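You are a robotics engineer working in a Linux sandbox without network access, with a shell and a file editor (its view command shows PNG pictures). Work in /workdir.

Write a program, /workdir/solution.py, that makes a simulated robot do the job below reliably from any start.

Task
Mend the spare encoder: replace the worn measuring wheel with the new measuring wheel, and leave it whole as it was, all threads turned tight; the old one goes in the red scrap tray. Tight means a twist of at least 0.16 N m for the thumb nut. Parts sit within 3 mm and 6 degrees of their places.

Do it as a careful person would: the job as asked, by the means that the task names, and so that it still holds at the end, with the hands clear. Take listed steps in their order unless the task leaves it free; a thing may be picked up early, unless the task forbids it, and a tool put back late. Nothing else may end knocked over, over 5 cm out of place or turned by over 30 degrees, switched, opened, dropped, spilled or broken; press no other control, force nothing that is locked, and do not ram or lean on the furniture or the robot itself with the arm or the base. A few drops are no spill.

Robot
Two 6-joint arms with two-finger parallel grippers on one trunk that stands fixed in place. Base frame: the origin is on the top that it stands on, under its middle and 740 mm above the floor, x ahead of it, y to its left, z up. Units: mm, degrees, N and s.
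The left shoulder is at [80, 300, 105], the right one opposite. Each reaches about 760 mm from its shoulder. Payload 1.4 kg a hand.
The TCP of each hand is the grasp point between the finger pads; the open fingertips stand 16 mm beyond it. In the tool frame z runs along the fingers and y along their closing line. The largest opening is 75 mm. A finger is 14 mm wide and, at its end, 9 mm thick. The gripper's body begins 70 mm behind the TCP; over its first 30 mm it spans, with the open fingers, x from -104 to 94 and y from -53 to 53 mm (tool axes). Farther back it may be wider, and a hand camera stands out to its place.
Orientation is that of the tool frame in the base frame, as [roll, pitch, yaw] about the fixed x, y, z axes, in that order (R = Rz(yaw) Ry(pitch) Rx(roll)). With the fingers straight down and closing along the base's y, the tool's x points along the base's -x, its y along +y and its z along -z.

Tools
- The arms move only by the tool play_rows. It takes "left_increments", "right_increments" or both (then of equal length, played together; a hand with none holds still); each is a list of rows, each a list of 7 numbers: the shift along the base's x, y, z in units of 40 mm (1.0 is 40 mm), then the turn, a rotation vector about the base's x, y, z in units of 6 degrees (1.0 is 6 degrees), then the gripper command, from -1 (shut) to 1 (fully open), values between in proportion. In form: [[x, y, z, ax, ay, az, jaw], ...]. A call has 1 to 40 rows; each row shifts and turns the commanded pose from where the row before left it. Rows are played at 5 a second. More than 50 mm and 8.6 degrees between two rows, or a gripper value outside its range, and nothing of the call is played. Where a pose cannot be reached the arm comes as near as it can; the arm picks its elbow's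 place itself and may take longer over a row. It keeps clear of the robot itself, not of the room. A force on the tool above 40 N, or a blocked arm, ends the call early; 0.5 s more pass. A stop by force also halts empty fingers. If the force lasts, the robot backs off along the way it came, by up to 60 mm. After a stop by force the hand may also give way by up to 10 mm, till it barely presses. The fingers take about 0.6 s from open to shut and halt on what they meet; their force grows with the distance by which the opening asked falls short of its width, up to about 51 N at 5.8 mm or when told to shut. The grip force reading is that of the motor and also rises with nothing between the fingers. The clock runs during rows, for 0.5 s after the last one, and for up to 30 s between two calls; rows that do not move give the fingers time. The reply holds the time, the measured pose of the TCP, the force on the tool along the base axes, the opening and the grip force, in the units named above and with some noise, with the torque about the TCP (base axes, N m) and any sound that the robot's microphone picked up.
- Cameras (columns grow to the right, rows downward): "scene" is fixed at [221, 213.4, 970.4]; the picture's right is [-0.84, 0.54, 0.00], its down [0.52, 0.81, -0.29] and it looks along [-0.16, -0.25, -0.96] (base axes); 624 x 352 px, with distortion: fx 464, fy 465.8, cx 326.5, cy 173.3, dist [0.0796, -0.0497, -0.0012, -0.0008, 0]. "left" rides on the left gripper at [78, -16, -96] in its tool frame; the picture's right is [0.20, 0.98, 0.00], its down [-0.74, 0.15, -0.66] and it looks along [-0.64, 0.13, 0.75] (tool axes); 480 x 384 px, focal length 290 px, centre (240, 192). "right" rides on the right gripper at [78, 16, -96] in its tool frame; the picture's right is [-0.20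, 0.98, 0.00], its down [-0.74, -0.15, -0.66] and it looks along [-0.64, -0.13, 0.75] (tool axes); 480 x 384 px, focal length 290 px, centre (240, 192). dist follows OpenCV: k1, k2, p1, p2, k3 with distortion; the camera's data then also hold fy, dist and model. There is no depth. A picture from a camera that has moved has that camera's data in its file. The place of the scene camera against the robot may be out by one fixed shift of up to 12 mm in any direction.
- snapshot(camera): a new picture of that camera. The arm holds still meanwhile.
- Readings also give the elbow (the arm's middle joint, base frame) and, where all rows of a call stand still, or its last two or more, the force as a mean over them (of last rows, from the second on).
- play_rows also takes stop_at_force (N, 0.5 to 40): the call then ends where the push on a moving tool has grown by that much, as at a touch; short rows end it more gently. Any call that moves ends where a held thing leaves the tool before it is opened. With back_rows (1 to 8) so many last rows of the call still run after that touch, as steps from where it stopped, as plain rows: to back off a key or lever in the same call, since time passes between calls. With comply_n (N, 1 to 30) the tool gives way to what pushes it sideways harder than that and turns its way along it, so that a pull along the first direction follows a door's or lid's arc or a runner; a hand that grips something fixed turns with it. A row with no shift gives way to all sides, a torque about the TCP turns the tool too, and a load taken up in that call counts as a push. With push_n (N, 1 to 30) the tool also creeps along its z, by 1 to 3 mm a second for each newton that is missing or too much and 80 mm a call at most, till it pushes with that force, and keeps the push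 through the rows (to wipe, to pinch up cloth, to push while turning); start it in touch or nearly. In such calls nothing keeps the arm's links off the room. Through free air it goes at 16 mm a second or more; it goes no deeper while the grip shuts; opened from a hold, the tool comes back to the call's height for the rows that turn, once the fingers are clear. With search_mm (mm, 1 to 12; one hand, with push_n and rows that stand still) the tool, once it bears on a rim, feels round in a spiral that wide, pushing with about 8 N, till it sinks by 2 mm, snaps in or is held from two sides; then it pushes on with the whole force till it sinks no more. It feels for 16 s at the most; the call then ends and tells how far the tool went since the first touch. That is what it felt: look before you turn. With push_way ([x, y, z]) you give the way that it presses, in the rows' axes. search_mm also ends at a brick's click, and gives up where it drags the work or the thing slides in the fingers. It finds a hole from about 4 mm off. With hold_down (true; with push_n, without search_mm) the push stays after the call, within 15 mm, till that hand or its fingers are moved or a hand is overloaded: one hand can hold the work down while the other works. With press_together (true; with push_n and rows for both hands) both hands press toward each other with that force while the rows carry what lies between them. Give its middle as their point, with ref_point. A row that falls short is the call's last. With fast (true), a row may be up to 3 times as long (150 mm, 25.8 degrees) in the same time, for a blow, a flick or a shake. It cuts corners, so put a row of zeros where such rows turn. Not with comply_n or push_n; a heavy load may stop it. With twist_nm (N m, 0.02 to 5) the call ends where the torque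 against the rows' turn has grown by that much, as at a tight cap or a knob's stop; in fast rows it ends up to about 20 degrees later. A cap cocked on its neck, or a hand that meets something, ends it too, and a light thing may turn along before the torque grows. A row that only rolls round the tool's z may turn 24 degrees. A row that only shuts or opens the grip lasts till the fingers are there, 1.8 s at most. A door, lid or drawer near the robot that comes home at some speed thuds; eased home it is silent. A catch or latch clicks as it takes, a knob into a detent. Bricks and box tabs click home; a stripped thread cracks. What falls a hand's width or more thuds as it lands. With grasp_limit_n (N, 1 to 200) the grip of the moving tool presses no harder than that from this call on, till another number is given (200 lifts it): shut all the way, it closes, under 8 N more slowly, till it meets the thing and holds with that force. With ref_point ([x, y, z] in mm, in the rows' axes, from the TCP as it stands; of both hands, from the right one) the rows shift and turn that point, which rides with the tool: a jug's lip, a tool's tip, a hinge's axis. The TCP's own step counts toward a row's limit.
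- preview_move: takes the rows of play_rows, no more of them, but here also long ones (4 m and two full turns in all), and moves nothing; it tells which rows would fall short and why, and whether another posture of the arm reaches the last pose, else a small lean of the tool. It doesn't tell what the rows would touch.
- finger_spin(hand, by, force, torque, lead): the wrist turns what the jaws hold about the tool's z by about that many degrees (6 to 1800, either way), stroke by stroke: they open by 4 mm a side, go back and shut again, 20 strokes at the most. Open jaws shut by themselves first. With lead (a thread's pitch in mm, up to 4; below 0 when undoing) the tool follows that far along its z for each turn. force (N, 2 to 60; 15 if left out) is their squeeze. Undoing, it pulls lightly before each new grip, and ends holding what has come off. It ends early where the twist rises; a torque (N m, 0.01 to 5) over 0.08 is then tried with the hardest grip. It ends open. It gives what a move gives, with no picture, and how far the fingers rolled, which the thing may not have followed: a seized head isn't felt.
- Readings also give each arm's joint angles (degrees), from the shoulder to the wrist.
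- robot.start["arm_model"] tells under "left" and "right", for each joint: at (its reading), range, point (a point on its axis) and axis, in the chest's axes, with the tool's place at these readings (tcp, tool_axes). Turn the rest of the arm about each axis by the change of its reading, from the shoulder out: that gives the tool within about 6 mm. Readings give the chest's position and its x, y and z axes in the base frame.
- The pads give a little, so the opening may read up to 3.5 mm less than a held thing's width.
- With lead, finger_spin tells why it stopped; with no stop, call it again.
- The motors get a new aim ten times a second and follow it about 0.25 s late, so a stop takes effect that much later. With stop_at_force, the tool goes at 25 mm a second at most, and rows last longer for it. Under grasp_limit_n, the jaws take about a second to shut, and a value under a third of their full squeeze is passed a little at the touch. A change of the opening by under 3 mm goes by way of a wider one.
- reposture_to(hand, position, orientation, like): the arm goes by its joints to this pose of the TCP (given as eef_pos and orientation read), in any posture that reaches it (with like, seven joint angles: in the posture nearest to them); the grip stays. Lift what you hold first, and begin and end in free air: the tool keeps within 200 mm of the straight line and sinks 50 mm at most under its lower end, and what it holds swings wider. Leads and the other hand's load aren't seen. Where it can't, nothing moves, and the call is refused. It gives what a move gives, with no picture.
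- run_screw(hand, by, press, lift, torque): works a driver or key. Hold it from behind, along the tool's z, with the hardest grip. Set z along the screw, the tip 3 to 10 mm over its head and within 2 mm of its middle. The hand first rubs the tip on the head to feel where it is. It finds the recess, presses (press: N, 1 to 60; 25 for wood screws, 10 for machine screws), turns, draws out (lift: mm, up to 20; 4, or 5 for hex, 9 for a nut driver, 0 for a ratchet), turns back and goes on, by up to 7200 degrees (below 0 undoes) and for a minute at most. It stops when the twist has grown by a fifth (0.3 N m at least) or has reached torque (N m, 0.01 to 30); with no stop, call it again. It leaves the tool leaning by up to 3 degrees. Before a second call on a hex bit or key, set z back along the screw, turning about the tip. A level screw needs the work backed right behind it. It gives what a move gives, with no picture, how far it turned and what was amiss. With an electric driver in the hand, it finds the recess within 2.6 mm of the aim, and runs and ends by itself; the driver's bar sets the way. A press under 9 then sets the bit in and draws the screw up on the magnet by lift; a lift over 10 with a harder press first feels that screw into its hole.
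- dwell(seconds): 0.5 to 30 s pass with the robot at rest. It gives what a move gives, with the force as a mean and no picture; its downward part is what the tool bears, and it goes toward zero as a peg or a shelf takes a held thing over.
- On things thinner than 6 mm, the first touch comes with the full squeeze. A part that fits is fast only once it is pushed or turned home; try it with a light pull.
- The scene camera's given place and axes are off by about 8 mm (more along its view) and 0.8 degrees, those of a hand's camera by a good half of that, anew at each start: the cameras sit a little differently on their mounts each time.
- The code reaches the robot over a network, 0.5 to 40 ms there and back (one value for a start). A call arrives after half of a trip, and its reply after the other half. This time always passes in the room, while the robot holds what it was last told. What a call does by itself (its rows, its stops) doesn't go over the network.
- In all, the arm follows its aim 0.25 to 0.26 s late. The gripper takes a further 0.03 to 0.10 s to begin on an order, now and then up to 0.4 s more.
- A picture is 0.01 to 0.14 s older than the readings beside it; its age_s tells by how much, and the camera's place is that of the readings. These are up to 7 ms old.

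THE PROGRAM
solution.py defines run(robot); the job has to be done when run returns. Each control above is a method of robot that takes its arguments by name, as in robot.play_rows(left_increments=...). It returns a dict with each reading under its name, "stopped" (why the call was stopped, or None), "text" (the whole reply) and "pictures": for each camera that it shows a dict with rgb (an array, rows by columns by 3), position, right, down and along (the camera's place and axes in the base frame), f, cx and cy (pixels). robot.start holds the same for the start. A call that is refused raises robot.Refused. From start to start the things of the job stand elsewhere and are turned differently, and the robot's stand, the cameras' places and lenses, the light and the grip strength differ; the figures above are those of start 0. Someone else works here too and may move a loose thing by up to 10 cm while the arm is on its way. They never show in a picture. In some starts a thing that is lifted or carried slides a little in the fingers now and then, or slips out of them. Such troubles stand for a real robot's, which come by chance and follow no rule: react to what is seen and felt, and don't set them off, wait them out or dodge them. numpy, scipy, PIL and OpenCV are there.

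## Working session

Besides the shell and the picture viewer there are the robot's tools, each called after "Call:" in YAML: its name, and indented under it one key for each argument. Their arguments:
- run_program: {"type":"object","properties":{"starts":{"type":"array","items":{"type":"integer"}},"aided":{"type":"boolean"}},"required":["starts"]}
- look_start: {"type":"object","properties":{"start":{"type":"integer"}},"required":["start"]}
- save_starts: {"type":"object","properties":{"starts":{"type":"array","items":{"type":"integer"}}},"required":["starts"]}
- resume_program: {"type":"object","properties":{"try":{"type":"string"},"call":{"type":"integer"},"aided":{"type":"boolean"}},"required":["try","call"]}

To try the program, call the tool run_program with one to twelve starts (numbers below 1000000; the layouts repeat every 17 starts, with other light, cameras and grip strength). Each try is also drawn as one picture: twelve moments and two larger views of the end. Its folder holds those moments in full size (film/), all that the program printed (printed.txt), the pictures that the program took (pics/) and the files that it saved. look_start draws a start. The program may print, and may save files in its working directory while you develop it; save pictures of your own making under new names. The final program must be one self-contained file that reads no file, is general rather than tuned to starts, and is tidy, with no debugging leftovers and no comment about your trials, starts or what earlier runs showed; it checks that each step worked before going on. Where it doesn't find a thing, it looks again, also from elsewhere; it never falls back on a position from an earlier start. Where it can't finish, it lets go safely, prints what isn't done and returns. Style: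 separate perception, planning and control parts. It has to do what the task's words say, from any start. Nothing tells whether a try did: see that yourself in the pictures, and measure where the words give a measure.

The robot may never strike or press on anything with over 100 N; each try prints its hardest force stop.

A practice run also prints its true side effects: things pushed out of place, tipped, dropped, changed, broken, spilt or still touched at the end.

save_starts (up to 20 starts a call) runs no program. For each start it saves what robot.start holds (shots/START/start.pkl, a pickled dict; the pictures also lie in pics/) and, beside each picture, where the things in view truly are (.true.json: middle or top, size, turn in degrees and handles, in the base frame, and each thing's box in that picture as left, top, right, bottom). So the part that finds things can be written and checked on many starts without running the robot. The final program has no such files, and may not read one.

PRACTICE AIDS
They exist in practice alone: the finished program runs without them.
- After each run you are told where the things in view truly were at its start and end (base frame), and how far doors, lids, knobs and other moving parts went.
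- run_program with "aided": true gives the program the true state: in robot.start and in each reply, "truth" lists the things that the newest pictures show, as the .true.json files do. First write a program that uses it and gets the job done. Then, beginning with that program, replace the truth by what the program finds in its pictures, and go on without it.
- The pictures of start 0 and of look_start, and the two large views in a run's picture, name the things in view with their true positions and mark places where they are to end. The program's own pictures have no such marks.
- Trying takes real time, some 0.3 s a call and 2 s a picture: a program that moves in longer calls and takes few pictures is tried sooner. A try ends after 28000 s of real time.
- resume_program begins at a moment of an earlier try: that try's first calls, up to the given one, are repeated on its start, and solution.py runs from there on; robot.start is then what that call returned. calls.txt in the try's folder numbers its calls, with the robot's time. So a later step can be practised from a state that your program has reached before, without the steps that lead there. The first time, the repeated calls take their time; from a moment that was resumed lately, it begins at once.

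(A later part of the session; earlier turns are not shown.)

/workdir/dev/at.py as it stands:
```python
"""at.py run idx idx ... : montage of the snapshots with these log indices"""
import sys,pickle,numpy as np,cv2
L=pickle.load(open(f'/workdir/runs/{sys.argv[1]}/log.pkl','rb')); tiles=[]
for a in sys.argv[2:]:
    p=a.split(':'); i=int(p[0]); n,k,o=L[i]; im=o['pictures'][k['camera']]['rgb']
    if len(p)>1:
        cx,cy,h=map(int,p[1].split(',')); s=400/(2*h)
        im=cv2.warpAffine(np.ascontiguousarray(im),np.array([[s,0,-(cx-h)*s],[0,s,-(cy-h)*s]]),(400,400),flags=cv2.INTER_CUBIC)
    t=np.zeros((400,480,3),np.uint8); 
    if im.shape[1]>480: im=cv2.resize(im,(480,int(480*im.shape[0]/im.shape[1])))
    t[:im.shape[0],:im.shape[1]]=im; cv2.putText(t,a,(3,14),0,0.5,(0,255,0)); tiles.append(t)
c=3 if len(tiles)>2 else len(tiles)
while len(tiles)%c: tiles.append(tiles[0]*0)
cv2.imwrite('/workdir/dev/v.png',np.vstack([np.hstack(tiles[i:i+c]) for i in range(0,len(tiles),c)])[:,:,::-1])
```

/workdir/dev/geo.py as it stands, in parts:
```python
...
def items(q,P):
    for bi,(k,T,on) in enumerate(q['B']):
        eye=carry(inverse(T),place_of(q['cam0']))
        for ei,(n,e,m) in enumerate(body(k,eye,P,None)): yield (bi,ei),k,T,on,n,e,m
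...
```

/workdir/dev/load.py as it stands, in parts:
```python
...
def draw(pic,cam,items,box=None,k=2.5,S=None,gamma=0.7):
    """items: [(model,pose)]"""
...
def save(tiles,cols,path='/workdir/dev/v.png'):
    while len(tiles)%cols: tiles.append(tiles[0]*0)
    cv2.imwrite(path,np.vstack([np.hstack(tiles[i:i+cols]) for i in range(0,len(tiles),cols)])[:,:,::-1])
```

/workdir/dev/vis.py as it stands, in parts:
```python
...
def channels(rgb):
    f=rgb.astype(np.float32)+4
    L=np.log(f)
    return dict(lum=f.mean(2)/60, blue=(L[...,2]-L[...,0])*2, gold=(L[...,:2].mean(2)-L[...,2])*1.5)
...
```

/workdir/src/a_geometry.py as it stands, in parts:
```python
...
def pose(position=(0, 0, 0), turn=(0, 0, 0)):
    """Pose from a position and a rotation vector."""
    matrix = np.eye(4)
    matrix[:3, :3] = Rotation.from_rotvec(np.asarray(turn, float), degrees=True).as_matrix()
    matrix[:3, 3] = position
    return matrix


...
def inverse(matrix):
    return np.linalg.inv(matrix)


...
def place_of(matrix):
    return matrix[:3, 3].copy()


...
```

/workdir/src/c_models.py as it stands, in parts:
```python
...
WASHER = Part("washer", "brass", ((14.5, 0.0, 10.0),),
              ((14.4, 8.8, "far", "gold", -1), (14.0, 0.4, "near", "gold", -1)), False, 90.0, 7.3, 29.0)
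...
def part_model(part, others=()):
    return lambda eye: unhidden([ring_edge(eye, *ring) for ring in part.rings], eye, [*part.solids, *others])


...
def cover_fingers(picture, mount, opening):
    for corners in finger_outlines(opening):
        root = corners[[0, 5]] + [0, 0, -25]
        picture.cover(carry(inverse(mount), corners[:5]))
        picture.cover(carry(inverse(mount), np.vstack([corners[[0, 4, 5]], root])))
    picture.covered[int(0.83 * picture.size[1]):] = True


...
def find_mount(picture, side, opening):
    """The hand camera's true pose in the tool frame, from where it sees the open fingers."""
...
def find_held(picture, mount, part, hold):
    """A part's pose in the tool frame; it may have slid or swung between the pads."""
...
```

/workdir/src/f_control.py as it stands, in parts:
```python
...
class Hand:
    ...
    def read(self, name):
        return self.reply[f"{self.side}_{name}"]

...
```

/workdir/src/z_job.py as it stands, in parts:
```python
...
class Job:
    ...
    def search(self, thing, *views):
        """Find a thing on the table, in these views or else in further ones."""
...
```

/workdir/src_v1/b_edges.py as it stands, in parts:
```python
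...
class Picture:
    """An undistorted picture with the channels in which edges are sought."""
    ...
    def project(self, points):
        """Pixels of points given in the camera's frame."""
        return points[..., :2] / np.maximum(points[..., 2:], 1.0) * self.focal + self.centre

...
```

View /workdir/dev/v.png

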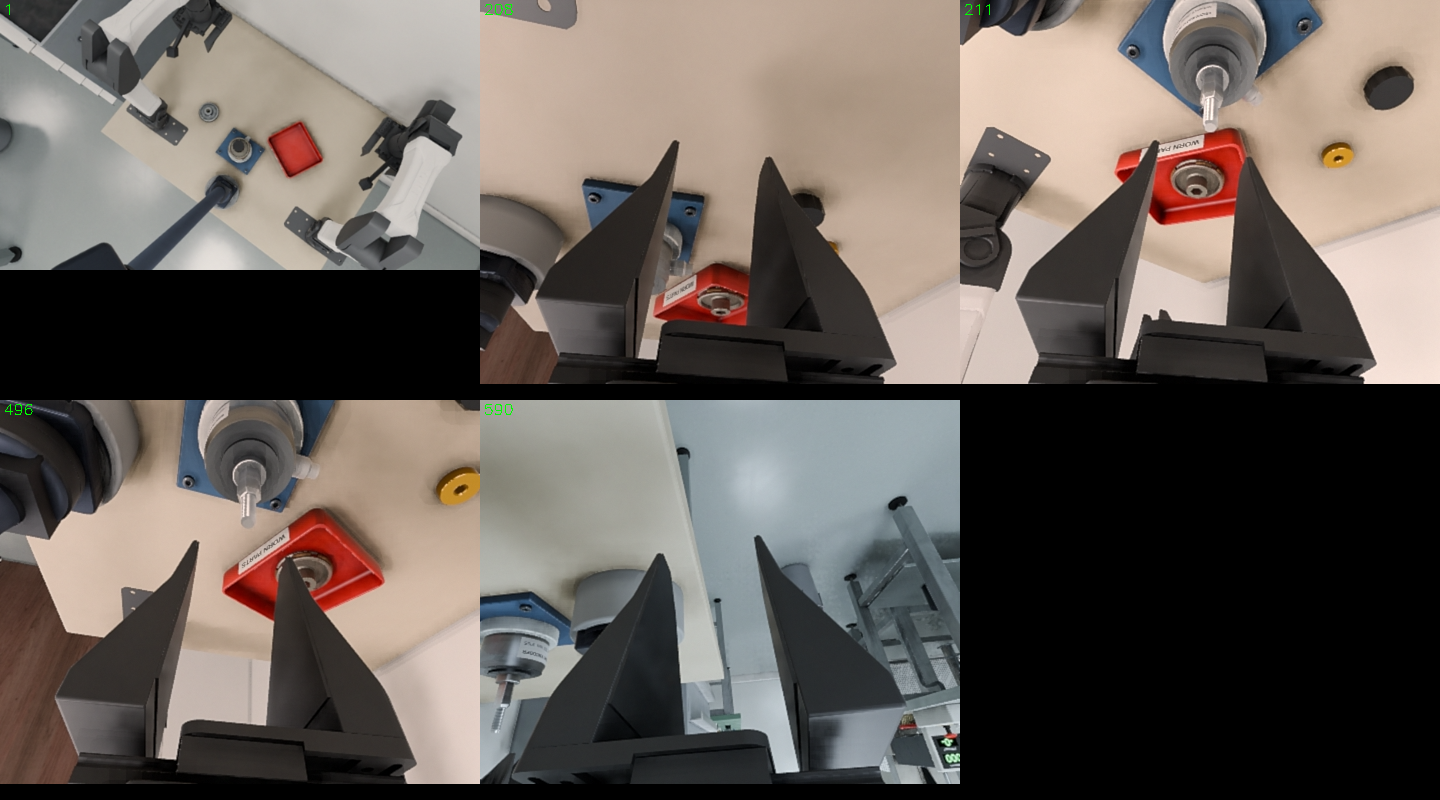

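```bash
cd /workdir && grep -n "^[0-9]* look<sight_on_table" runs/019_start111/trace.txt | cut -c1-150 | head -4; grep -A1 "^[0-9]* look<sight_on_table" runs/019_start110/trace.txt | cut -c1-190 | head -24; grep "^[0-9]* look<sight_on_table" runs/019_start116/trace.txt | cut -c1-60
```

```text
242:191 look<sight_on_table<put_in_tray<scrap<persist right new m [191, 211, 12] y-37 t0; clamp [218, 15, 14] y-102 t90; thumb [245, 109, 11] y2 t0; w
251:197 look<sight_on_table<take_from_table<take<fit<per left new m [191, 211, 12] y-37 t0; clamp [218, 15, 14] y-102 t90; thumb [245, 109, 11] y2 t0;
260:204 look<sight_on_table<take_from_table<take<fit<per left new m [191, 211, 12] y-37 t0; clamp [218, 15, 14] y-102 t90; thumb [245, 109, 11] y2 t0;
316:245 look<sight_on_table<take_from_table<take<fit<per left new m [130, 30, 78] y-149 t0; clamp [218, 15, 14] y-102 t90; thumb [245, 109, 11] y2 t0;
230 look<sight_on_table<take_from_table<take<scrap<p left new m [25, 147, 12] y-57 t0; clamp [257, 76, 5] y-73 t0; thumb [204, 147, 11] y-17 t0; worn  [194, -15, 20] y-83 t16
## table worn wheel [-94.2 236.5   1.3] [-0.2 -0. ] 0.06 3
--
521 look<sight_on_table<take_from_table<take<scrap<p right new m [25, 147, 12] y-57 t0; clamp [257, 76, 5] y-73 t0; thumb [204, 147, 11] y-17 t0; worn  [194, -15, 20] y-83 t16
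## table worn wheel [204.8   2.7   3.3] [ 0.7 -0.1] 0.44 21
--
526 look<sight_on_table<take_from_table<take<scrap<p right new m [25, 147, 12] y-57 t0; clamp [257, 76, 5] y-73 t0; thumb [204, 147, 11] y-17 t0; worn  [194, -15, 20] y-83 t16
## table worn wheel [196.6  -1.5  -0.3] [1.9 0.3] 0.42 20
--
533 look<sight_on_table<take_from_table<take<scrap<p left new m [25, 147, 12] y-57 t0; clamp [257, 76, 5] y-73 t0; thumb [204, 147, 11] y-17 t0; worn  [194, -15, 20] y-83 t16
## table worn wheel [219.8 153.3  -6.8] [-0.4  0.2] 0.19 9
--
541 look<sight_on_table<take_from_table<take<scrap<p right new m [25, 147, 12] y-57 t0; clamp [257, 76, 5] y-73 t0; thumb [204, 147, 11] y-17 t0; worn  [194, -15, 20] y-83 t16
## table worn wheel [209.6   6.7  -9.9] [2.3 0.5] 0.42 20
--
647 look<sight_on_table<take_from_table<take<scrap<p left new m [25, 147, 12] y-57 t0; clamp [257, 76, 5] y-73 t0; thumb [204, 147, 11] y-17 t0; worn  [194, -15, 20] y-83 t16
## table worn wheel [-97.3 208.2  -0.1] [-0.  -0.1] 0.06 3
191 look<sight_on_table<put_in_tray<scrap<persist right new 
197 look<sight_on_table<take_from_table<take<fit<per left ne
204 look<sight_on_table<take_from_table<take<fit<per left ne
247 look<sight_on_table<take_from_table<take<fit<per left ne
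254 look<sight_on_table<take_from_table<take<fit<per left ne
297 look<sight_on_table<take_from_table<take<fasten< left ne
303 look<sight_on_table<take_from_table<take<fasten< left ne
```

```bash
cd /workdir && python3 dev/at.py 019_start116 197:240,120,110 247:240,120,70 297:240,120,70 && cp dev/v.png dev/v1.png && python3 dev/at.py 019_start110 521 521:240,110,110 526 && cp dev/v.png dev/v2.png && python3 dev/at.py 019_start111 245 245:240,110,80 148 && python3 -c "
import cv2,numpy as np
cv2.imwrite('dev/v.png',np.vstack([cv2.imread(f'dev/{n}.png') for n in ('v1','v2','v')]))"
```

```text
(no output)
```

View /workdir/dev/v.png

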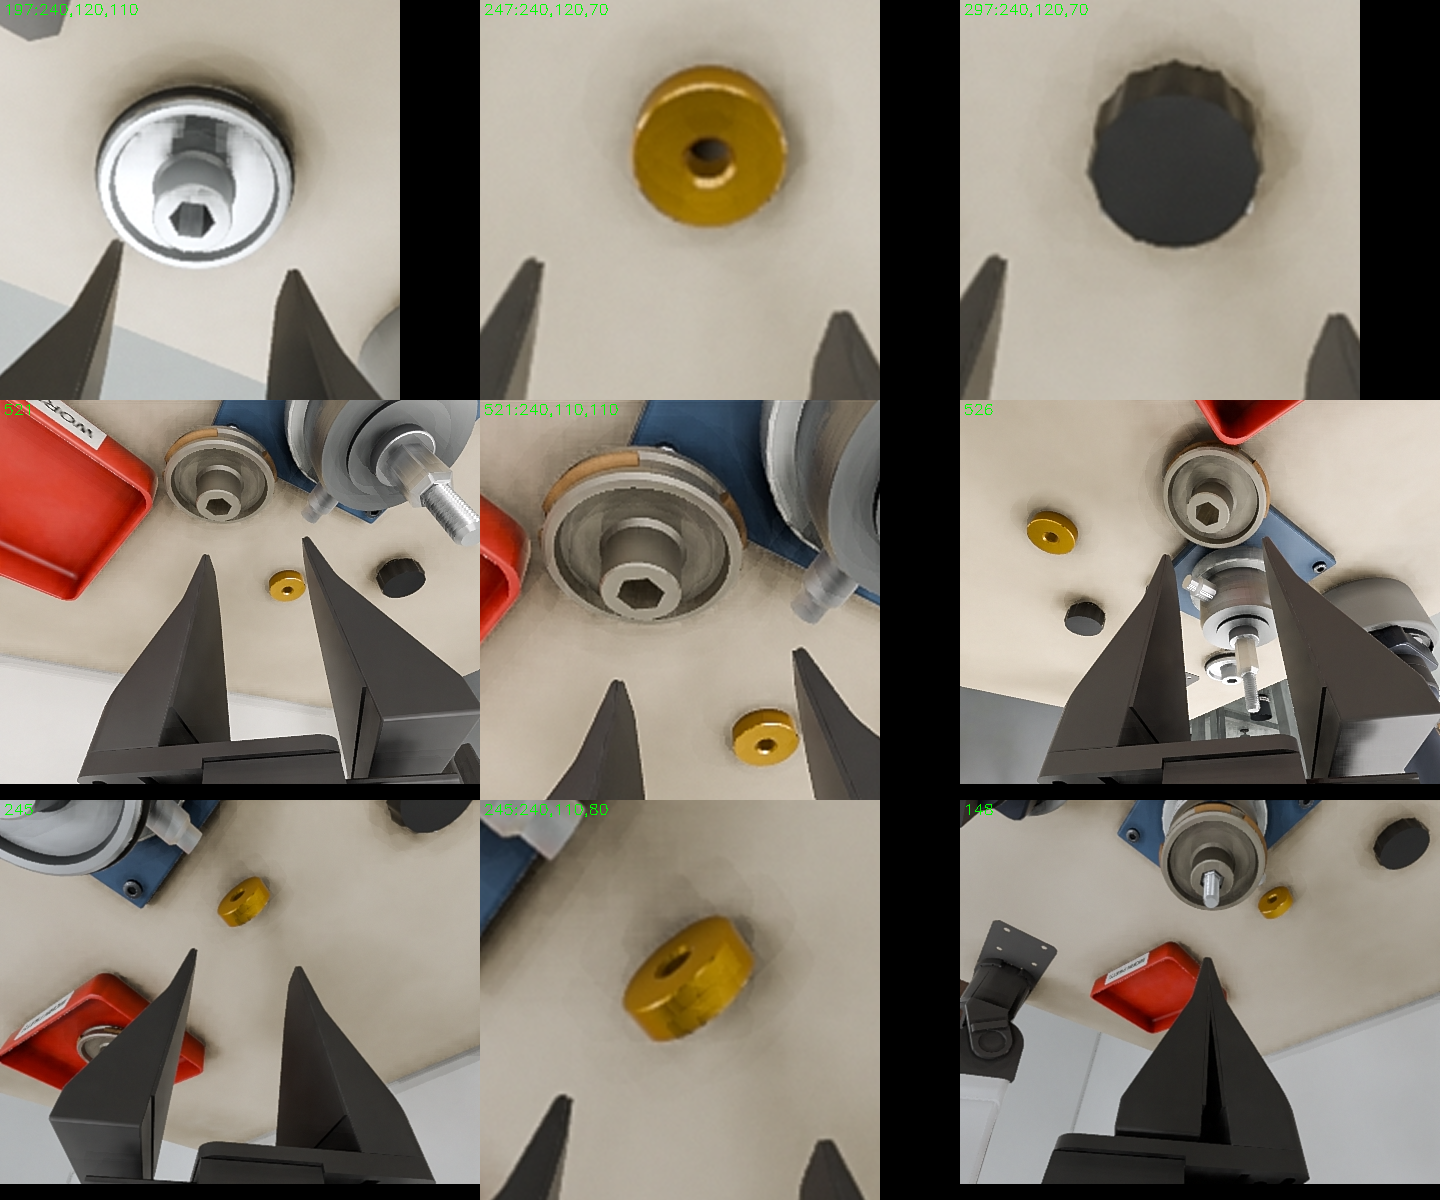

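```bash
cd /workdir && python3 -c "
import pickle
L=pickle.load(open('runs/019_start111/log.pkl','rb'))
import pprint
pprint.pprint(L[245][2]['truth'],width=200)
print(L[0][2]['arm_model']['left'])
"; cat dev/kin.py | head -40; nproc
```

```text
[{'centre': [130.0, 30.0, 78.0], 'foot_top_z': [66.0, 90.0], 'name': 'new measuring wheel', 'size': [64.0, 64.0, 24.0], 'tilt': 0, 'yaw': -149.0},
 {'centre': [218.0, 15.0, 14.0], 'foot_top_z': [-6.0, 33.0], 'name': 'clamp washer', 'size': [30.0, 30.0, 10.0], 'tilt': 90, 'yaw': -102.0},
 {'centre': [245.0, 109.0, 11.0], 'foot_top_z': [0.0, 21.0], 'name': 'thumb nut', 'size': [34.0, 34.0, 21.0], 'tilt': 0, 'yaw': 2.0},
 {'centre': [227.0, -172.0, 16.0], 'foot_top_z': [4.0, 28.0], 'name': 'worn measuring wheel', 'size': [64.0, 64.0, 24.0], 'tilt': 0, 'yaw': -110.0},
 {'name': 'red scrap tray', 'size': [134.0, 114.0], 'top': [222.0, -173.0, 4.0], 'yaw': -104.0},
 {'centre': [222.0, -173.0, 14.0], 'foot_top_z': [0.0, 28.0], 'name': 'scrap tray', 'size': [140.0, 120.0, 28.0], 'tilt': 0, 'yaw': -104.0}]
{'at': [0.59, 4.37, 0.0, 99.58, 76.86, 89.54, 0.72], 'range': [[-148.0, 173.0], [-88.0, 118.0], [0.0, 0.0], [2.0, 175.0], [-88.0, 88.0], [2.0, 178.0], [-118.0, 118.0]], 'point': [[60.0, 300.0, -40.9], [80.0, 299.8, 0.0], [80.0, 299.8, 0.0], [100.1, 299.6, 263.3], [352.4, 297.0, 262.4], [390.8, 296.6, 187.9], [350.8, 296.7, 153.2]], 'axis': [[0.0, 0.0, -1.0], [0.0103, 0.9999, 0.0], [0.0, 0.0, 0.0], [0.0103, 0.9999, 0.0], [0.0103, 0.9999, 0.0], [0.9999, -0.0103, -0.0141], [0.0142, 0.0079, 0.9999]], 'slides': [False, False, False, False, False, False, False], 'tcp': [305.0, 295.6, 22.8], 'tool_axes': [[-0.9999, -0.0023, 0.0142], [-0.0024, 1.0, -0.0079], [-0.0142, -0.0079, -0.9999]]}
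import numpy as np
from scipy.spatial.transform import Rotation as Rot
class Kin:
    def __init__(s,start,h):
        m=start['arm_model'][h]
        s.idx=[0,1,3,4,5,6]
        s.at=np.array(m['at'])[s.idx]; s.rng=np.array(m['range'])[s.idx]
        c=np.array(start['chest position'])
        s.pt=np.array(m['point'])[s.idx]+c; ax=np.array(m['axis'])[s.idx]; s.ax=ax/np.linalg.norm(ax,axis=1)[:,None]
        s.tcp=np.array(m['tcp'])+c; s.R=Rot.from_matrix(np.array(m['tool_axes']).T).as_matrix()
    def fk(s,q,full=False):
        R=np.eye(3); t=np.zeros(3); P=[];A=[]
        for i in range(6):
            P.append(R@s.pt[i]+t); A.append(R@s.ax[i])
            Ri=Rot.from_rotvec(s.ax[i]*np.radians(q[i]-s.at[i])).as_matrix()
            t=t+R@(s.pt[i]-Ri@s.pt[i]); R=R@Ri
        p=R@s.tcp+t; Rt=R@s.R
        if full: return p,Rt,np.array(P),np.array(A)
        return p,Rt
    def jac(s,q):
        p,R,P,A=s.fk(q,True)
        return np.vstack([np.cross(A,p-P).T*np.pi/180,A.T])
    def ik(s,p,R,q0=None):
        q=np.array(s.at if q0 is None else q0,float)
        W=np.diag([1,1,1,3,3,3.])
        for _ in range(60):
            pc,Rc=s.fk(q)
            e=np.r_[p-pc,Rot.from_matrix(R@Rc.T).as_rotvec(degrees=True)]
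            if np.abs(e).max()<1e-3: break
            J=W@s.jac(q); dq=np.linalg.solve(J.T@J+1e-3*np.eye(6),J.T@W@e)
            q+=dq*min(1,15/np.abs(dq).max())
        return q
def down(yaw,tilt=0):
    return (Rot.from_euler('z',yaw,degrees=True)*Rot.from_euler('y',tilt,degrees=True)*Rot.from_euler('xyz',[180,0,180],degrees=True)).as_matrix()
2
```

```bash
cd /workdir && sed -n 275,288p runs/019_start114/calls.txt | cut -c1-200; cat > solution.py <<'EOF'
def run(robot):
    def show(o):
        t=[(x['name'][:5],x['centre'],x['tilt']) for x in (o.get('truth') or []) if x['name'].startswith('clamp')]
        print(o['t'],o['left_eef_pos'],o['left_orientation'],o['left_wrist_force'],o['stopped'],[l for l in o['text'].split('\n') if not l.startswith(('left_','right_','chest','t:','left joints','right joints'))],t)
    show(robot.start)
    print(robot.snapshot(camera='left').get('truth'))
    o=robot.play_rows(left_increments=[[0,0,0,0,0,0,-1]]*3,push_n=8,search_mm=5,push_way=[0,0,-1]); show(o)
    print(robot.snapshot(camera='left').get('truth'))
    o=robot.play_rows(left_increments=[[0,0,0,0,0,0,-1]]*3); show(o)
    o=robot.play_rows(left_increments=[[0,0,-0.1,0,0,0,-1]]); show(o)
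    o=robot.play_rows(left_increments=[[0,0,-0.1,0,0,0,-1]]); show(o)
    o=robot.play_rows(left_increments=[[0,0,-0.1,0,0,0,-1]]); show(o)
    print(robot.snapshot(camera='left').get('truth'))
EOF
```

```text
275 379.4 s play_rows
276 379.4 s snapshot
277 380.8 s play_rows
278 380.9 s snapshot
279 382.3 s play_rows
280 383.0 s play_rows
281 383.7 s play_rows
282 384.4 s play_rows
283 385.2 s play_rows
284 390.7 s play_rows
285 396.2 s play_rows
286 401.8 s play_rows
287 402.9 s play_rows
288 403.6 s play_rows
```

Call:
resume_program:
  try: "019_start114"
  call: 283
  aided: true

```text
start 114: the program ran to its end; ended at 405 s after 8 calls; force stops 0; side effects: wheel washer is still touched; picture: runs/020_start114/film.png
truly, at the start (base frame, mm): new measuring wheel middle [38.0, 120.0, 12.0], turned -104.0 degrees; clamp washer middle [130.0, 30.0, 95.0], turned -90.0 degrees; thumb nut middle [130.0, 30.0, 111.0], turned -90.0 degrees; worn measuring wheel middle [130.0, 30.0, 78.0], turned -90.0 degrees; red scrap tray top [198.0, -120.0, 4.0], turned -71.0 degrees; scrap tray middle [198.0, -120.0, 14.0], turned -71.0 degrees
truly, at the end (base frame, mm): new measuring wheel middle [130.0, 30.0, 78.0], turned -152.0 degrees; clamp washer middle [131.0, 28.0, 116.0], turned -101.0 degrees; thumb nut middle [214.0, 148.0, 11.0], turned -4.0 degrees; worn measuring wheel middle [202.0, -120.0, 16.0], turned -100.0 degrees; red scrap tray top [198.0, -120.0, 4.0], turned -71.0 degrees; scrap tray middle [198.0, -120.0, 14.0], turned -71.0 degrees
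 'tilt': 0, 'foot_top_z': [4.0, 28.0]}, {'name': 'red scrap tray', 'top': [198.0, -120.0, 4.0], 'size': [134.0, 114.0], 'yaw': -71.0}, {'name': 'scrap tray', 'centre': [198.0, -120.0, 14.0], 'size': [140.0, 120.0, 28.0], 'yaw': -71.0, 'tilt': 0, 'foot_top_z': [0.0, 28.0]}]
401.7 [121.3, 36.8, 129.8] [-178.3, 6.9, 105.2] [0.6, -2.1, 12.1] None ['the left tool went since the first touch: [-0.8, 0.3, 0.0]'] [('clamp', [131.0, 28.0, 116.0], 5)]
[{'name': 'new measuring wheel', 'centre': [130.0, 30.0, 78.0], 'size': [64.0, 64.0, 24.0], 'yaw': -152.0, 'tilt': 0, 'foot_top_z': [66.0, 90.0]}, {'name': 'clamp washer', 'centre': [131.0, 28.0, 116.0], 'size': [30.0, 30.0, 10.0], 'yaw': -101.0, 'tilt': 5, 'foot_top_z': [109.0, 122.0]}, {'name': 'thumb nut', 'centre': [214.0, 148.0, 11.0], 'size': [34.0, 34.0, 21.0], 'yaw': -4.0, 'tilt': 0, 'foot_top_z': [0.0, 21.0]}, {'name': 'worn measuring wheel', 'centre': [202.0, -120.0, 16.0], 'size': [64.0, 64.0, 24.0], 'yaw': -100.0, 'tilt': 0, 'foot_top_z': [4.0, 28.0]}, {'name': 'red scrap tray', 'top': [198.0, -120.0, 4.0], 'size': [134.0, 114.0], 'yaw': -71.0}, {'name': 'scrap tray', 'centre': [198.0, -120.0, 14.0], 'size': [140.0, 120.0, 28.0], 'yaw': -71.0, 'tilt': 0, 'foot_top_z': [0.0, 28.0]}]
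402.8 [121.2, 36.8, 129.7] [-178.3, 6.8, 105.2] [0.7, -1.8, 10.8] None [] [('clamp', [131.0, 28.0, 115.0], 5)]
403.6 [121.2, 36.8, 129.6] [-178.3, 6.8, 105.2] [0.8, -3.8, 12.6] None [] [('clamp', [131.0, 28.0, 115.0], 5)]
404.3 [121.1, 36.9, 129.3] [-178.2, 7.3, 105.2] [-1.1, -2.8, 14.8] None [] [('clamp', [131.0, 28.0, 115.0], 6)]
405.0 [121.2, 37.0, 129.2] [-178.2, 7.8, 105.2] [0.7, -2.2, 17.6] None [] [('clamp', [131.0, 28.0, 116.0], 6)]
[{'name': 'new measuring wheel', 'centre': [130.0, 30.0, 78.0], 'size': [64.0, 64.0, 24.0], 'yaw': -152.0, 'tilt': 0, 'foot_top_z': [66.0, 90.0]}, {'name': 'clamp washer', 'centre': [131.0, 28.0, 116.0], 'size': [30.0, 30.0, 10.0], 'yaw': -101.0, 'tilt': 6, 'foot_top_z': [108.0, 123.0]}, {'name': 'thumb nut', 'centre': [214.0, 148.0, 11.0], 'size': [34.0, 34.0, 21.0], 'yaw': -4.0, 'tilt': 0, 'foot_top_z': [0.0, 21.0]}, {'name': 'worn measuring wheel', 'centre': [202.0, -120.0, 16.0], 'size': [64.0, 64.0, 24.0], 'yaw': -100.0, 'tilt': 0, 'foot_top_z': [4.0, 28.0]}, {'name': 'red scrap tray', 'top': [198.0, -120.0, 4.0], 'size': [134.0, 114.0], 'yaw': -71.0}, {'name': 'scrap tray', 'centre': [198.0, -120.0, 14.0], 'size': [140.0, 120.0, 28.0], 'yaw': -71.0, 'tilt': 0, 'foot_top_z': [0.0, 28.0]}]
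```

```bash
cd /workdir && cat > dev/t30.py <<'EOF'
import glob,re,numpy as np
np.set_printoptions(precision=1,suppress=True)
def nums(s): return np.array([float(x) for x in re.findall(r'-?\d+\.?\d*',s)])
for d in sorted(glob.glob('runs/01[589]_*')):
    L=open(d+'/trace.txt').read().split('\n')
    for i,l in enumerate(L):
        if l.startswith('## miss') and any('bring_over_stud' in x for x in L[i-5:i]):
            back=L[max(0,i-8):i][::-1]
            held=[x for x in back if x.startswith('## held')][0]; name=held.split()[2]
            look=[x for x in back if 'look<' in x][0]
            key={'washer':'clamp','new':'new m','thumb':'thumb'}[name]
            m=re.search(key+r' (\[.*?\])',look)
            if not m: continue
            t=nums(m.group(1)); miss=nums(l)
            mv=[x for x in L[:i] if ' o[' in x][-1]; h=nums(re.search(r' o(\[.*?\])',mv).group(1))[2]-180
            err=t[:2]+0.0-[130,30]+miss[:2]; c,s=np.cos(np.radians(h)),np.sin(np.radians(h))
            half={'washer':5,'new':12,'thumb':10.5}[name]
            ez=t[2]-half-(115-miss[2])
            gaps=[x.split()[2] for x in L[i:i+60] if x.startswith('## gap')][:4]
            print(name,d[5:],'along %.1f across %.1f dz %.1f'%(err@[c,s],err@[-s,c],ez),gaps if name!='thumb' else '',held[8:70])
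EOF
python3 dev/t30.py | sort -s -k1,1
```

```text
new 015_start0 along -0.3 across -0.3 dz -0.1 ['-0.3'] new wheel 0.84 59 [ 3.1  0.  29.6] [-8.  0.]
new 015_start10 along -0.2 across 0.2 dz -0.2 ['-0.4', '23.0'] new wheel 0.93 64 [ 2.8  0.4 29.6] [-7.5 -0.8]
new 015_start3 along -0.5 across 0.2 dz 0.0 ['-0.6'] new wheel 0.93 66 [ 2.7 -0.  28.9] [-7.2  0.2]
new 015_start7 along 4.7 across 0.6 dz -0.2 ['48.8', '29.0', '12.4', '5.6'] new wheel 0.53 36 [-1.1 -0.2 31.4] [ 5.3 -2.3]
new 018_start100 along 0.2 across -0.5 dz 0.3 ['-0.9'] new wheel 0.96 70 [ 2.3  0.1 28.7] [-7.6  0. ]
new 018_start106 along 0.2 across 0.1 dz 0.3 ['-0.7'] new wheel 0.94 66 [ 0.9 -0.1 29.2] [-7.7  0.5]
new 018_start107 along 0.5 across 0.0 dz 0.4 ['-0.1'] new wheel 0.94 67 [ 2.7 -0.1 29.3] [-7.4  0.6]
new 018_start112 along 0.4 across -0.0 dz 0.6 ['-0.4'] new wheel 0.96 70 [ 3.3 -0.2 29.8] [-7.8  0.4]
new 018_start113 along -0.6 across -0.7 dz 0.2 ['-0.5'] new wheel 0.83 59 [ 2.2  0.2 29.7] [-7.9 -0.2]
new 018_start12 along -0.3 across 0.2 dz 0.0 ['-1.1'] new wheel 0.96 67 [ 3.7 -0.3 29.4] [-7.3  0.8]
new 018_start6 along -0.1 across -0.1 dz 0.3 ['-0.5'] new wheel 0.9 62 [ 2.9 -0.  29.7] [-7.5  0.4]
new 019_start101 along 0.1 across 0.3 dz -0.2 ['-0.0'] new wheel 0.97 71 [ 3.8  0.2 29.5] [-6.2  0.1]
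new 019_start111 along 0.1 across -0.3 dz 0.1 ['-0.2'] new wheel 0.96 65 [ 1.8  0.3 29.3] [-6.3 -0.7]
new 019_start113 along 0.4 across 0.0 dz 0.0 ['-0.5'] new wheel 0.86 60 [ 2.7  0.1 29.7] [-8.6  0.2]
new 019_start114 along 0.8 across 0.4 dz 0.7 ['-1.3'] new wheel 0.96 68 [ 3.2 -0.1 29.1] [-7.4  0.5]
new 019_start115 along -0.2 across 0.2 dz -0.3 ['-0.9'] new wheel 0.9 65 [ 1.7  0.2 28.9] [-6.6 -0.3]
new 019_start116 along -0.5 across -0.2 dz 0.3 ['-0.3'] new wheel 0.94 65 [ 2.4 -0.  28.4] [-6.6  0.2]
new 019_start117 along 0.0 across -0.4 dz 0.3 ['-0.4'] new wheel 0.88 64 [ 2.7  0.1 30.3] [-4.9  0.2]
new 019_start118 along 0.1 across -0.6 dz -0.1 ['-0.2'] new wheel 0.88 61 [ 2.7  0.1 28.7] [-7.2  0.2]
new 019_start119 along -1.7 across 0.6 dz 2.7 ['-0.5'] new wheel 0.93 65 [ 3.1  0.  29.1] [-7.7  0.2]
new 019_start7 along -0.4 across 0.5 dz -0.2 ['-0.7'] new wheel 0.93 65 [ 2.6  0.1 28.4] [-7.7 -0.1]
thumb 015_start0 along -0.9 across 0.8 dz 0.5  thumb nut 0.85 28 [-0.3  0.3 23.3] [-0.4 -0.8]
thumb 015_start10 along -3.6 across -2.2 dz -0.5  thumb nut 0.82 27 [-1.5  0.  22.9] [-0.3  0.3]
thumb 015_start3 along -3.4 across -0.7 dz -0.2  thumb nut 0.94 31 [-2.3 -0.2 22.2] [-1.3  1.3]
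thumb 015_start7 along -3.5 across -1.1 dz -0.5  thumb nut 0.88 29 [-0.8  0.  21.2] [ 0.1 -0.2]
thumb 018_start100 along 0.7 across -0.3 dz -1.2  thumb nut 0.88 29 [-0.7  0.  21.9] [-1.1 -0.2]
thumb 018_start106 along 0.0 across -0.2 dz 0.4  thumb nut 0.81 26 [-1.3  0.2 21.9] [-0.1 -0.5]
thumb 018_start107 along -0.2 across 0.2 dz 0.4  thumb nut 0.85 28 [-0.9  0.2 22.5] [ 0.7 -0.4]
thumb 018_start112 along 1.1 across 0.0 dz -0.9  thumb nut 0.81 26 [-0.2 -0.1 21.7] [-1.7 -0.1]
thumb 018_start12 along 0.2 across 0.1 dz 0.4  thumb nut 0.81 26 [-1.5  0.1 21.8] [-0.7 -0.5]
thumb 018_start6 along -0.4 across -0.0 dz -0.2  thumb nut 0.85 28 [-1.2  0.1 22.8] [-0.4  0.2]
thumb 019_start101 along -0.1 across 0.1 dz -0.2  thumb nut 0.94 31 [-0.9  0.1 23.1] [0.6 0.4]
thumb 019_start113 along 0.4 across 0.3 dz 0.1  thumb nut 0.81 26 [ 0.   0.3 21. ] [-1.   0.2]
thumb 019_start114 along 0.8 across -0.4 dz -0.8  thumb nut 0.85 28 [ 0.6 -0.  20.9] [-1.9  0. ]
thumb 019_start116 along 1.5 across -0.0 dz 0.1  thumb nut 0.82 27 [-1.3  0.2 22.9] [ 2.6 -0.5]
thumb 019_start117 along 0.2 across 0.6 dz -0.4  thumb nut 0.94 31 [-1.   0.3 20.8] [-0.2 -0.6]
thumb 019_start118 along -0.1 across 0.1 dz -0.2  thumb nut 0.82 28 [ 0.1  0.3 22.3] [-1.  -0.8]
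thumb 019_start119 along 0.3 across 0.5 dz -0.3  thumb nut 0.85 28 [-0.2 -0.  22.2] [0.2 0.1]
thumb 019_start7 along 0.2 across 0.4 dz 0.1  thumb nut 0.94 30 [-1.1  0.  21.8] [-0.1  0.2]
washer 015_start0 along 0.1 across 0.2 dz -1.5 ['1.2'] washer 0.93 28 [ 0.9  0.1 16.5] [-2.8 -1. ]
washer 015_start10 along 2.0 across 0.7 dz -3.7 ['23.0', '3.1', '3.0', '2.9'] washer 0.93 28 [ 1.7 -0.3 14.1] [-2.9 -1.6]
washer 015_start3 along 0.4 across -1.4 dz -3.8 ['23.4', '3.8', '3.8', '3.6'] washer 0.97 28 [-0.3 -0.8 15.2] [-4.3  1.7]
washer 015_start7 along 1.8 across 0.5 dz -2.9 ['23.1', '14.5', '2.6', '2.7'] washer 0.93 27 [-0.5 -0.4 15.6] [-0.6  0. ]
washer 018_start100 along 1.9 across 0.1 dz -1.9 ['21.7', '1.6', '1.5'] washer 1.0 28 [-0.5 -0.3 15.3] [-1.1 -0.8]
washer 018_start106 along 0.9 across -0.2 dz -2.3 ['21.7', '1.7', '1.8'] washer 1.0 28 [-0.5 -0.2 15. ] [-1.8 -1.1]
washer 018_start107 along 1.7 across -0.4 dz -2.3 ['21.3', '1.9', '1.9'] washer 1.0 31 [ 0.5 -0.1 14.6] [0.8 0.1]
washer 018_start112 along 2.5 across 0.7 dz -3.0 ['22.7', '2.3', '2.4'] washer 0.9 26 [-4.5 -0.6 19. ] [ 1.2 -1.3]
washer 018_start12 along 2.5 across 0.5 dz -2.5 ['22.6', '2.5', '2.5'] washer 0.97 29 [ 0.1 -0.1 15.4] [-0.1 -1.7]
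washer 018_start6 along 0.9 across 0.3 dz -1.3 ['1.6', '1.6'] washer 0.89 25 [-0.7  0.1 14.9] [ 1.4 -1.1]
washer 019_start101 along 1.0 across -0.3 dz -0.3 ['0.0'] washer 0.94 30 [ 0.2 -0.  16.9] [-0.6  1.4]
washer 019_start113 along 0.9 across 0.2 dz -0.4 ['0.4'] washer 0.89 25 [-1.7  0.1 17.4] [2.6 0.4]
washer 019_start114 along 3.4 across 0.2 dz -2.4 ['22.4', '22.1', '22.1', '21.8'] washer 0.93 25 [-2.8 -1.1 12.5] [-2.5 -0.2]
washer 019_start114 along 2.5 across 0.3 dz -3.1 ['23.3', '2.8', '2.8'] washer 0.96 27 [-1.2 -0.6 14.9] [-0.  -0.3]
washer 019_start115 along 0.8 across 0.7 dz -1.3 ['20.4', '19.4', '15.5', '-9.9'] washer 0.93 26 [-1.  -0.  14.8] [3.1 0.5]
washer 019_start116 along 2.1 across 0.7 dz -2.1 ['2.2', '2.2'] washer 1.0 28 [-1.  -0.4 13.2] [-0.3  0.5]
washer 019_start117 along -1.6 across -0.0 dz 0.6 ['-1.1'] washer 1.0 32 [-1.8  0.3 22. ] [-6.2 -0.2]
washer 019_start118 along 0.5 across -0.2 dz -0.9 ['0.5'] washer 1.0 31 [-1.6 -0.1 16.5] [-0.7  0.8]
washer 019_start119 along 1.2 across 0.5 dz -2.0 ['21.6', '1.9', '1.8'] washer 0.94 29 [-1.6 -0.4 13.3] [ 1.4 -0.7]
washer 019_start7 along 1.9 across 0.7 dz -3.4 ['23.8', '3.0', '3.0'] washer 0.96 26 [-1.3 -0.5 13.1] [-1.  0.]
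```

```bash
cd /workdir && cat > dev/t31.py <<'EOF'
exec(open('/workdir/dev/load.py').read())
import re,os
def nums(s): return np.array([float(x) for x in re.findall(r'-?\d+\.?\d*',s)])
if not os.path.exists('dev/washers.pkl'):
  S=[]
  for d in sorted(glob.glob('runs/01[589]_*')):
    L=open(d+'/trace.txt').read().split('\n'); log=None
    for i,l in enumerate(L):
        if l.startswith('## miss') and any('bring_over_stud' in x for x in L[i-5:i]):
            back=L[max(0,i-8):i][::-1]
            held=[x for x in back if x.startswith('## held')][0]
            if 'washer' not in held: continue
            idx=int([x for x in back if 'look<' in x][0].split()[0])
            gaps=[float(x.split()[2]) for x in L[i:i+60] if x.startswith('## gap')][:4]
            e=gaps[-1] if abs(gaps[-1])<5 else gaps[0]-20
            log=log or pickle.load(open(d+'/log.pkl','rb')); side=log[idx][1]['camera']
            last=[x[2] for x in log[:idx] if 'left_eef_pos' in x[2]][-1]
            mount=find_mount(Picture(log[0][2]['pictures'][side]),side,75.0).pose
            S.append((d,log[idx][2]['pictures'][side],mount,last[side+'_grip_width'],nums(held)[2:],e))
  pickle.dump(S,open('dev/washers.pkl','wb'))
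S=pickle.load(open('dev/washers.pkl','rb'))
from dataclasses import replace
def chans(pic):
    r,g,b=pic.rgb.transpose(2,0,1); m=np.percentile(pic.rgb.mean(2),75)
    lin=(pic.rgb/255)**2.2; ml=np.percentile(lin.mean(2),75)
    return {'log':pic.channels['gold'],'rb':3*(r-b)/m,'gb':4*(g-b)/m,'lin':3*(lin[...,0]-lin[...,2])/ml,'sat':3*(g-b)/(r+g+b+30)*2}
out={}
for d,data,mount,w,h,e in S:
    pic=Picture(data); cover_fingers(pic,mount,w)
    hold=pose(h[:3],(0,180,0))
    for k,c in chans(pic).items():
        pic.channels['gold']=c
        f=find_held(pic,mount,WASHER,hold); f=find_held(pic,mount,WASHER,f.pose)
        out.setdefault(k,[]).append((f.pose[2,3]-h[2]-e,f.share))
for k,v in out.items():
    v=np.array(v); print(k,'mean %.2f sd %.2f share %.2f'%(v[:,0].mean(),v[:,0].std(),v[:,1].mean()),v[:,0].round(1))
EOF
python3 dev/t31.py
```

```text
log mean -1.67 sd 1.19 share 0.95 [-1.  -3.2 -4.2 -2.3 -1.  -1.5 -2.1 -1.8 -2.4 -1.9 -0.3 -0.6 -2.4 -2.4 -0.7 -1.9  1.3 -0.5 -1.6 -3. ]
rb mean -1.64 sd 1.96 share 0.74 [-2.6 -4.3 -4.3 -1.6 -2.4 -3.9  1.6  1.5  1.6 -0.3 -3.4 -2.7  0.9  1.2 -2.5 -2.3 -1.6 -2.  -2.7 -3.2]
gb mean -2.79 sd 1.32 share 0.88 [-1.8 -3.3 -5.3 -3.2 -1.9 -2.6 -5.4 -2.4 -4.8 -3.2 -3.  -1.7 -0.9 -2.5 -1.8 -4.5 -0.7 -1.6 -2.5 -2.7]
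lin mean -3.85 sd 3.65 share 0.67 [-1.  -6.9 -6.9 -7.7 -6.1 -6.1 -2.2 -8.1  1.4 -2.1 -0.7 -0.9 -4.5 -7.6 -5.1 -7.4  5.6  0.1 -7.  -4. ]
sat mean -2.09 sd 0.81 share 0.95 [-2.1 -2.4 -4.1 -2.8 -2.3 -2.1 -3.3 -1.4 -2.4 -2.8 -1.3 -1.5 -1.7 -2.1 -0.8 -2.3 -0.5 -1.3 -2.3 -2.4]
```

```bash
cd /workdir && cat > dev/t32.py <<'EOF'
exec(open('/workdir/dev/load.py').read())
S=pickle.load(open('dev/washers.pkl','rb'))
from dataclasses import replace
def chans(pic):
    r,g,b=pic.rgb.transpose(2,0,1)
    return {'sat':6*(g-b)/(r+g+b+30),'sat2':3*(r+g-2*b)/(r+g+b+30),'sat3':3*(r+g-2*b)/(r+g+b+100),'sat4':6*(g-b)/(r+g+b+100)}
out={};tiles=[]
for d,data,mount,w,h,e in S:
    pic=Picture(data); cover_fingers(pic,mount,w)
    hold=pose(h[:3],(0,180,0))
    for k,c in chans(pic).items():
      for rings in (((14.7,8.8),(14.3,0.4)),((14.9,8.8),(14.9,1.2)),((14.6,9.4),(14.6,0.6))):
        W=replace(WASHER,rings=((*rings[0],'far','gold',-1),(*rings[1],'near','gold',-1)),solids=((15.,0.,10.),))
        pic.channels['gold']=c
        f=find_held(pic,mount,W,hold); f=find_held(pic,mount,W,f.pose)
        out.setdefault((k,rings),[]).append((f.pose[2,3]-h[2]-e,f.share))
    px=pic.project(place_of(inverse(mount)@f.pose))
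    tiles.append(draw(pic,mount,[(part_model(W),f.pose)],box=(px[0],px[1]+5,50),S=280))
for k,v in out.items():
    v=np.array(v); print(k,'mean %.2f sd %.2f share %.2f'%(v[:,0].mean(),v[:,0].std(),v[:,1].mean()),v[:,0].round(1))
save(tiles,5)
EOF
python3 dev/t32.py
```

```text
('sat', ((14.7, 8.8), (14.3, 0.4))) mean -0.54 sd 0.89 share 0.95 [-0.4 -0.7 -2.4 -1.2 -0.9 -0.5 -1.4 -0.2 -0.9 -1.1  0.6  0.4 -0.3 -0.6  0.9 -0.6  1.1  0.6 -1.3 -1.8]
('sat', ((14.9, 8.8), (14.9, 1.2))) mean 0.75 sd 1.46 share 0.94 [ 1.6  0.  -0.9  0.7  1.   0.9  0.6 -1.9 -0.1  0.5  2.7  2.9 -0.2  0.3  3.5  0.7  2.7  2.2 -1.8 -0.2]
('sat', ((14.6, 9.4), (14.6, 0.6))) mean 0.86 sd 0.90 share 0.95 [ 1.2  0.2 -0.7  0.4  0.7  1.   0.5  0.7  0.3  0.3  2.1  1.8  0.5  0.7  2.1  1.   3.   1.9  0.2 -0.4]
('sat2', ((14.7, 8.8), (14.3, 0.4))) mean -0.90 sd 1.03 share 0.94 [-0.6 -1.4 -2.5 -1.6 -1.1 -0.7 -2.1  1.4 -1.6 -1.3  0.2  0.  -1.7 -1.  -0.3 -1.1  0.9  0.3 -1.7 -2.2]
('sat2', ((14.9, 8.8), (14.9, 1.2))) mean -0.02 sd 1.44 share 0.92 [ 1.  -0.8 -1.2 -0.4  0.8  0.7  0.  -2.2 -1.5  0.5  2.4  1.9 -1.5 -0.  -0.5 -0.5  2.6  2.  -2.3 -1.3]
('sat2', ((14.6, 9.4), (14.6, 0.6))) mean 0.24 sd 1.27 share 0.92 [ 0.7 -0.8 -1.  -1.3  0.5  0.8 -0.1  2.5 -1.3  0.1  1.9  1.5 -0.8  0.1  0.   0.2  2.7  1.7 -1.1 -1.6]
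('sat3', ((14.7, 8.8), (14.3, 0.4))) mean -1.08 sd 1.01 share 0.88 [-0.6 -1.  -2.9 -1.8 -1.2 -0.9 -2.6 -1.1 -1.6 -1.7  0.  -0.2 -1.2 -1.5  0.9 -1.8  0.9  0.2 -2.2 -1.5]
('sat3', ((14.9, 8.8), (14.9, 1.2))) mean 0.24 sd 1.24 share 0.85 [ 0.6 -0.5 -1.2 -0.9  0.8  0.8  0.2  1.3 -1.4  0.1  1.8  2.3 -1.1  0.8 -0.6 -0.8  2.4  1.9 -1.6 -0.1]
('sat3', ((14.6, 9.4), (14.6, 0.6))) mean 0.07 sd 1.48 share 0.88 [ 0.7  0.  -1.4 -2.7  0.3  0.6 -0.8  2.1 -1.2 -0.3  1.6  1.2 -2.1 -0.1  2.4 -0.6  2.6  1.6 -1.2 -1.4]
('sat4', ((14.7, 8.8), (14.3, 0.4))) mean -0.74 sd 0.93 share 0.94 [-0.5 -0.8 -2.7 -1.5 -1.  -0.6 -1.9 -0.5 -1.2 -1.4  0.4  0.2 -0.4 -0.8  0.7 -1.1  1.1  0.4 -1.3 -1.9]
('sat4', ((14.9, 8.8), (14.9, 1.2))) mean 0.89 sd 1.08 share 0.93 [ 0.9  0.4 -0.9  0.7  1.   1.   0.2  0.7 -0.3  0.1  2.   2.7  0.1  0.5  3.3  0.4  2.6  2.   0.9 -0.4]
('sat4', ((14.6, 9.4), (14.6, 0.6))) mean 0.72 sd 0.96 share 0.94 [ 0.8  0.7 -1.   0.3  0.6  0.9 -0.1  0.7  0.1 -0.   1.8  1.6  0.6  0.7  2.5  0.2  2.9  1.8  0.2 -0.8]
```

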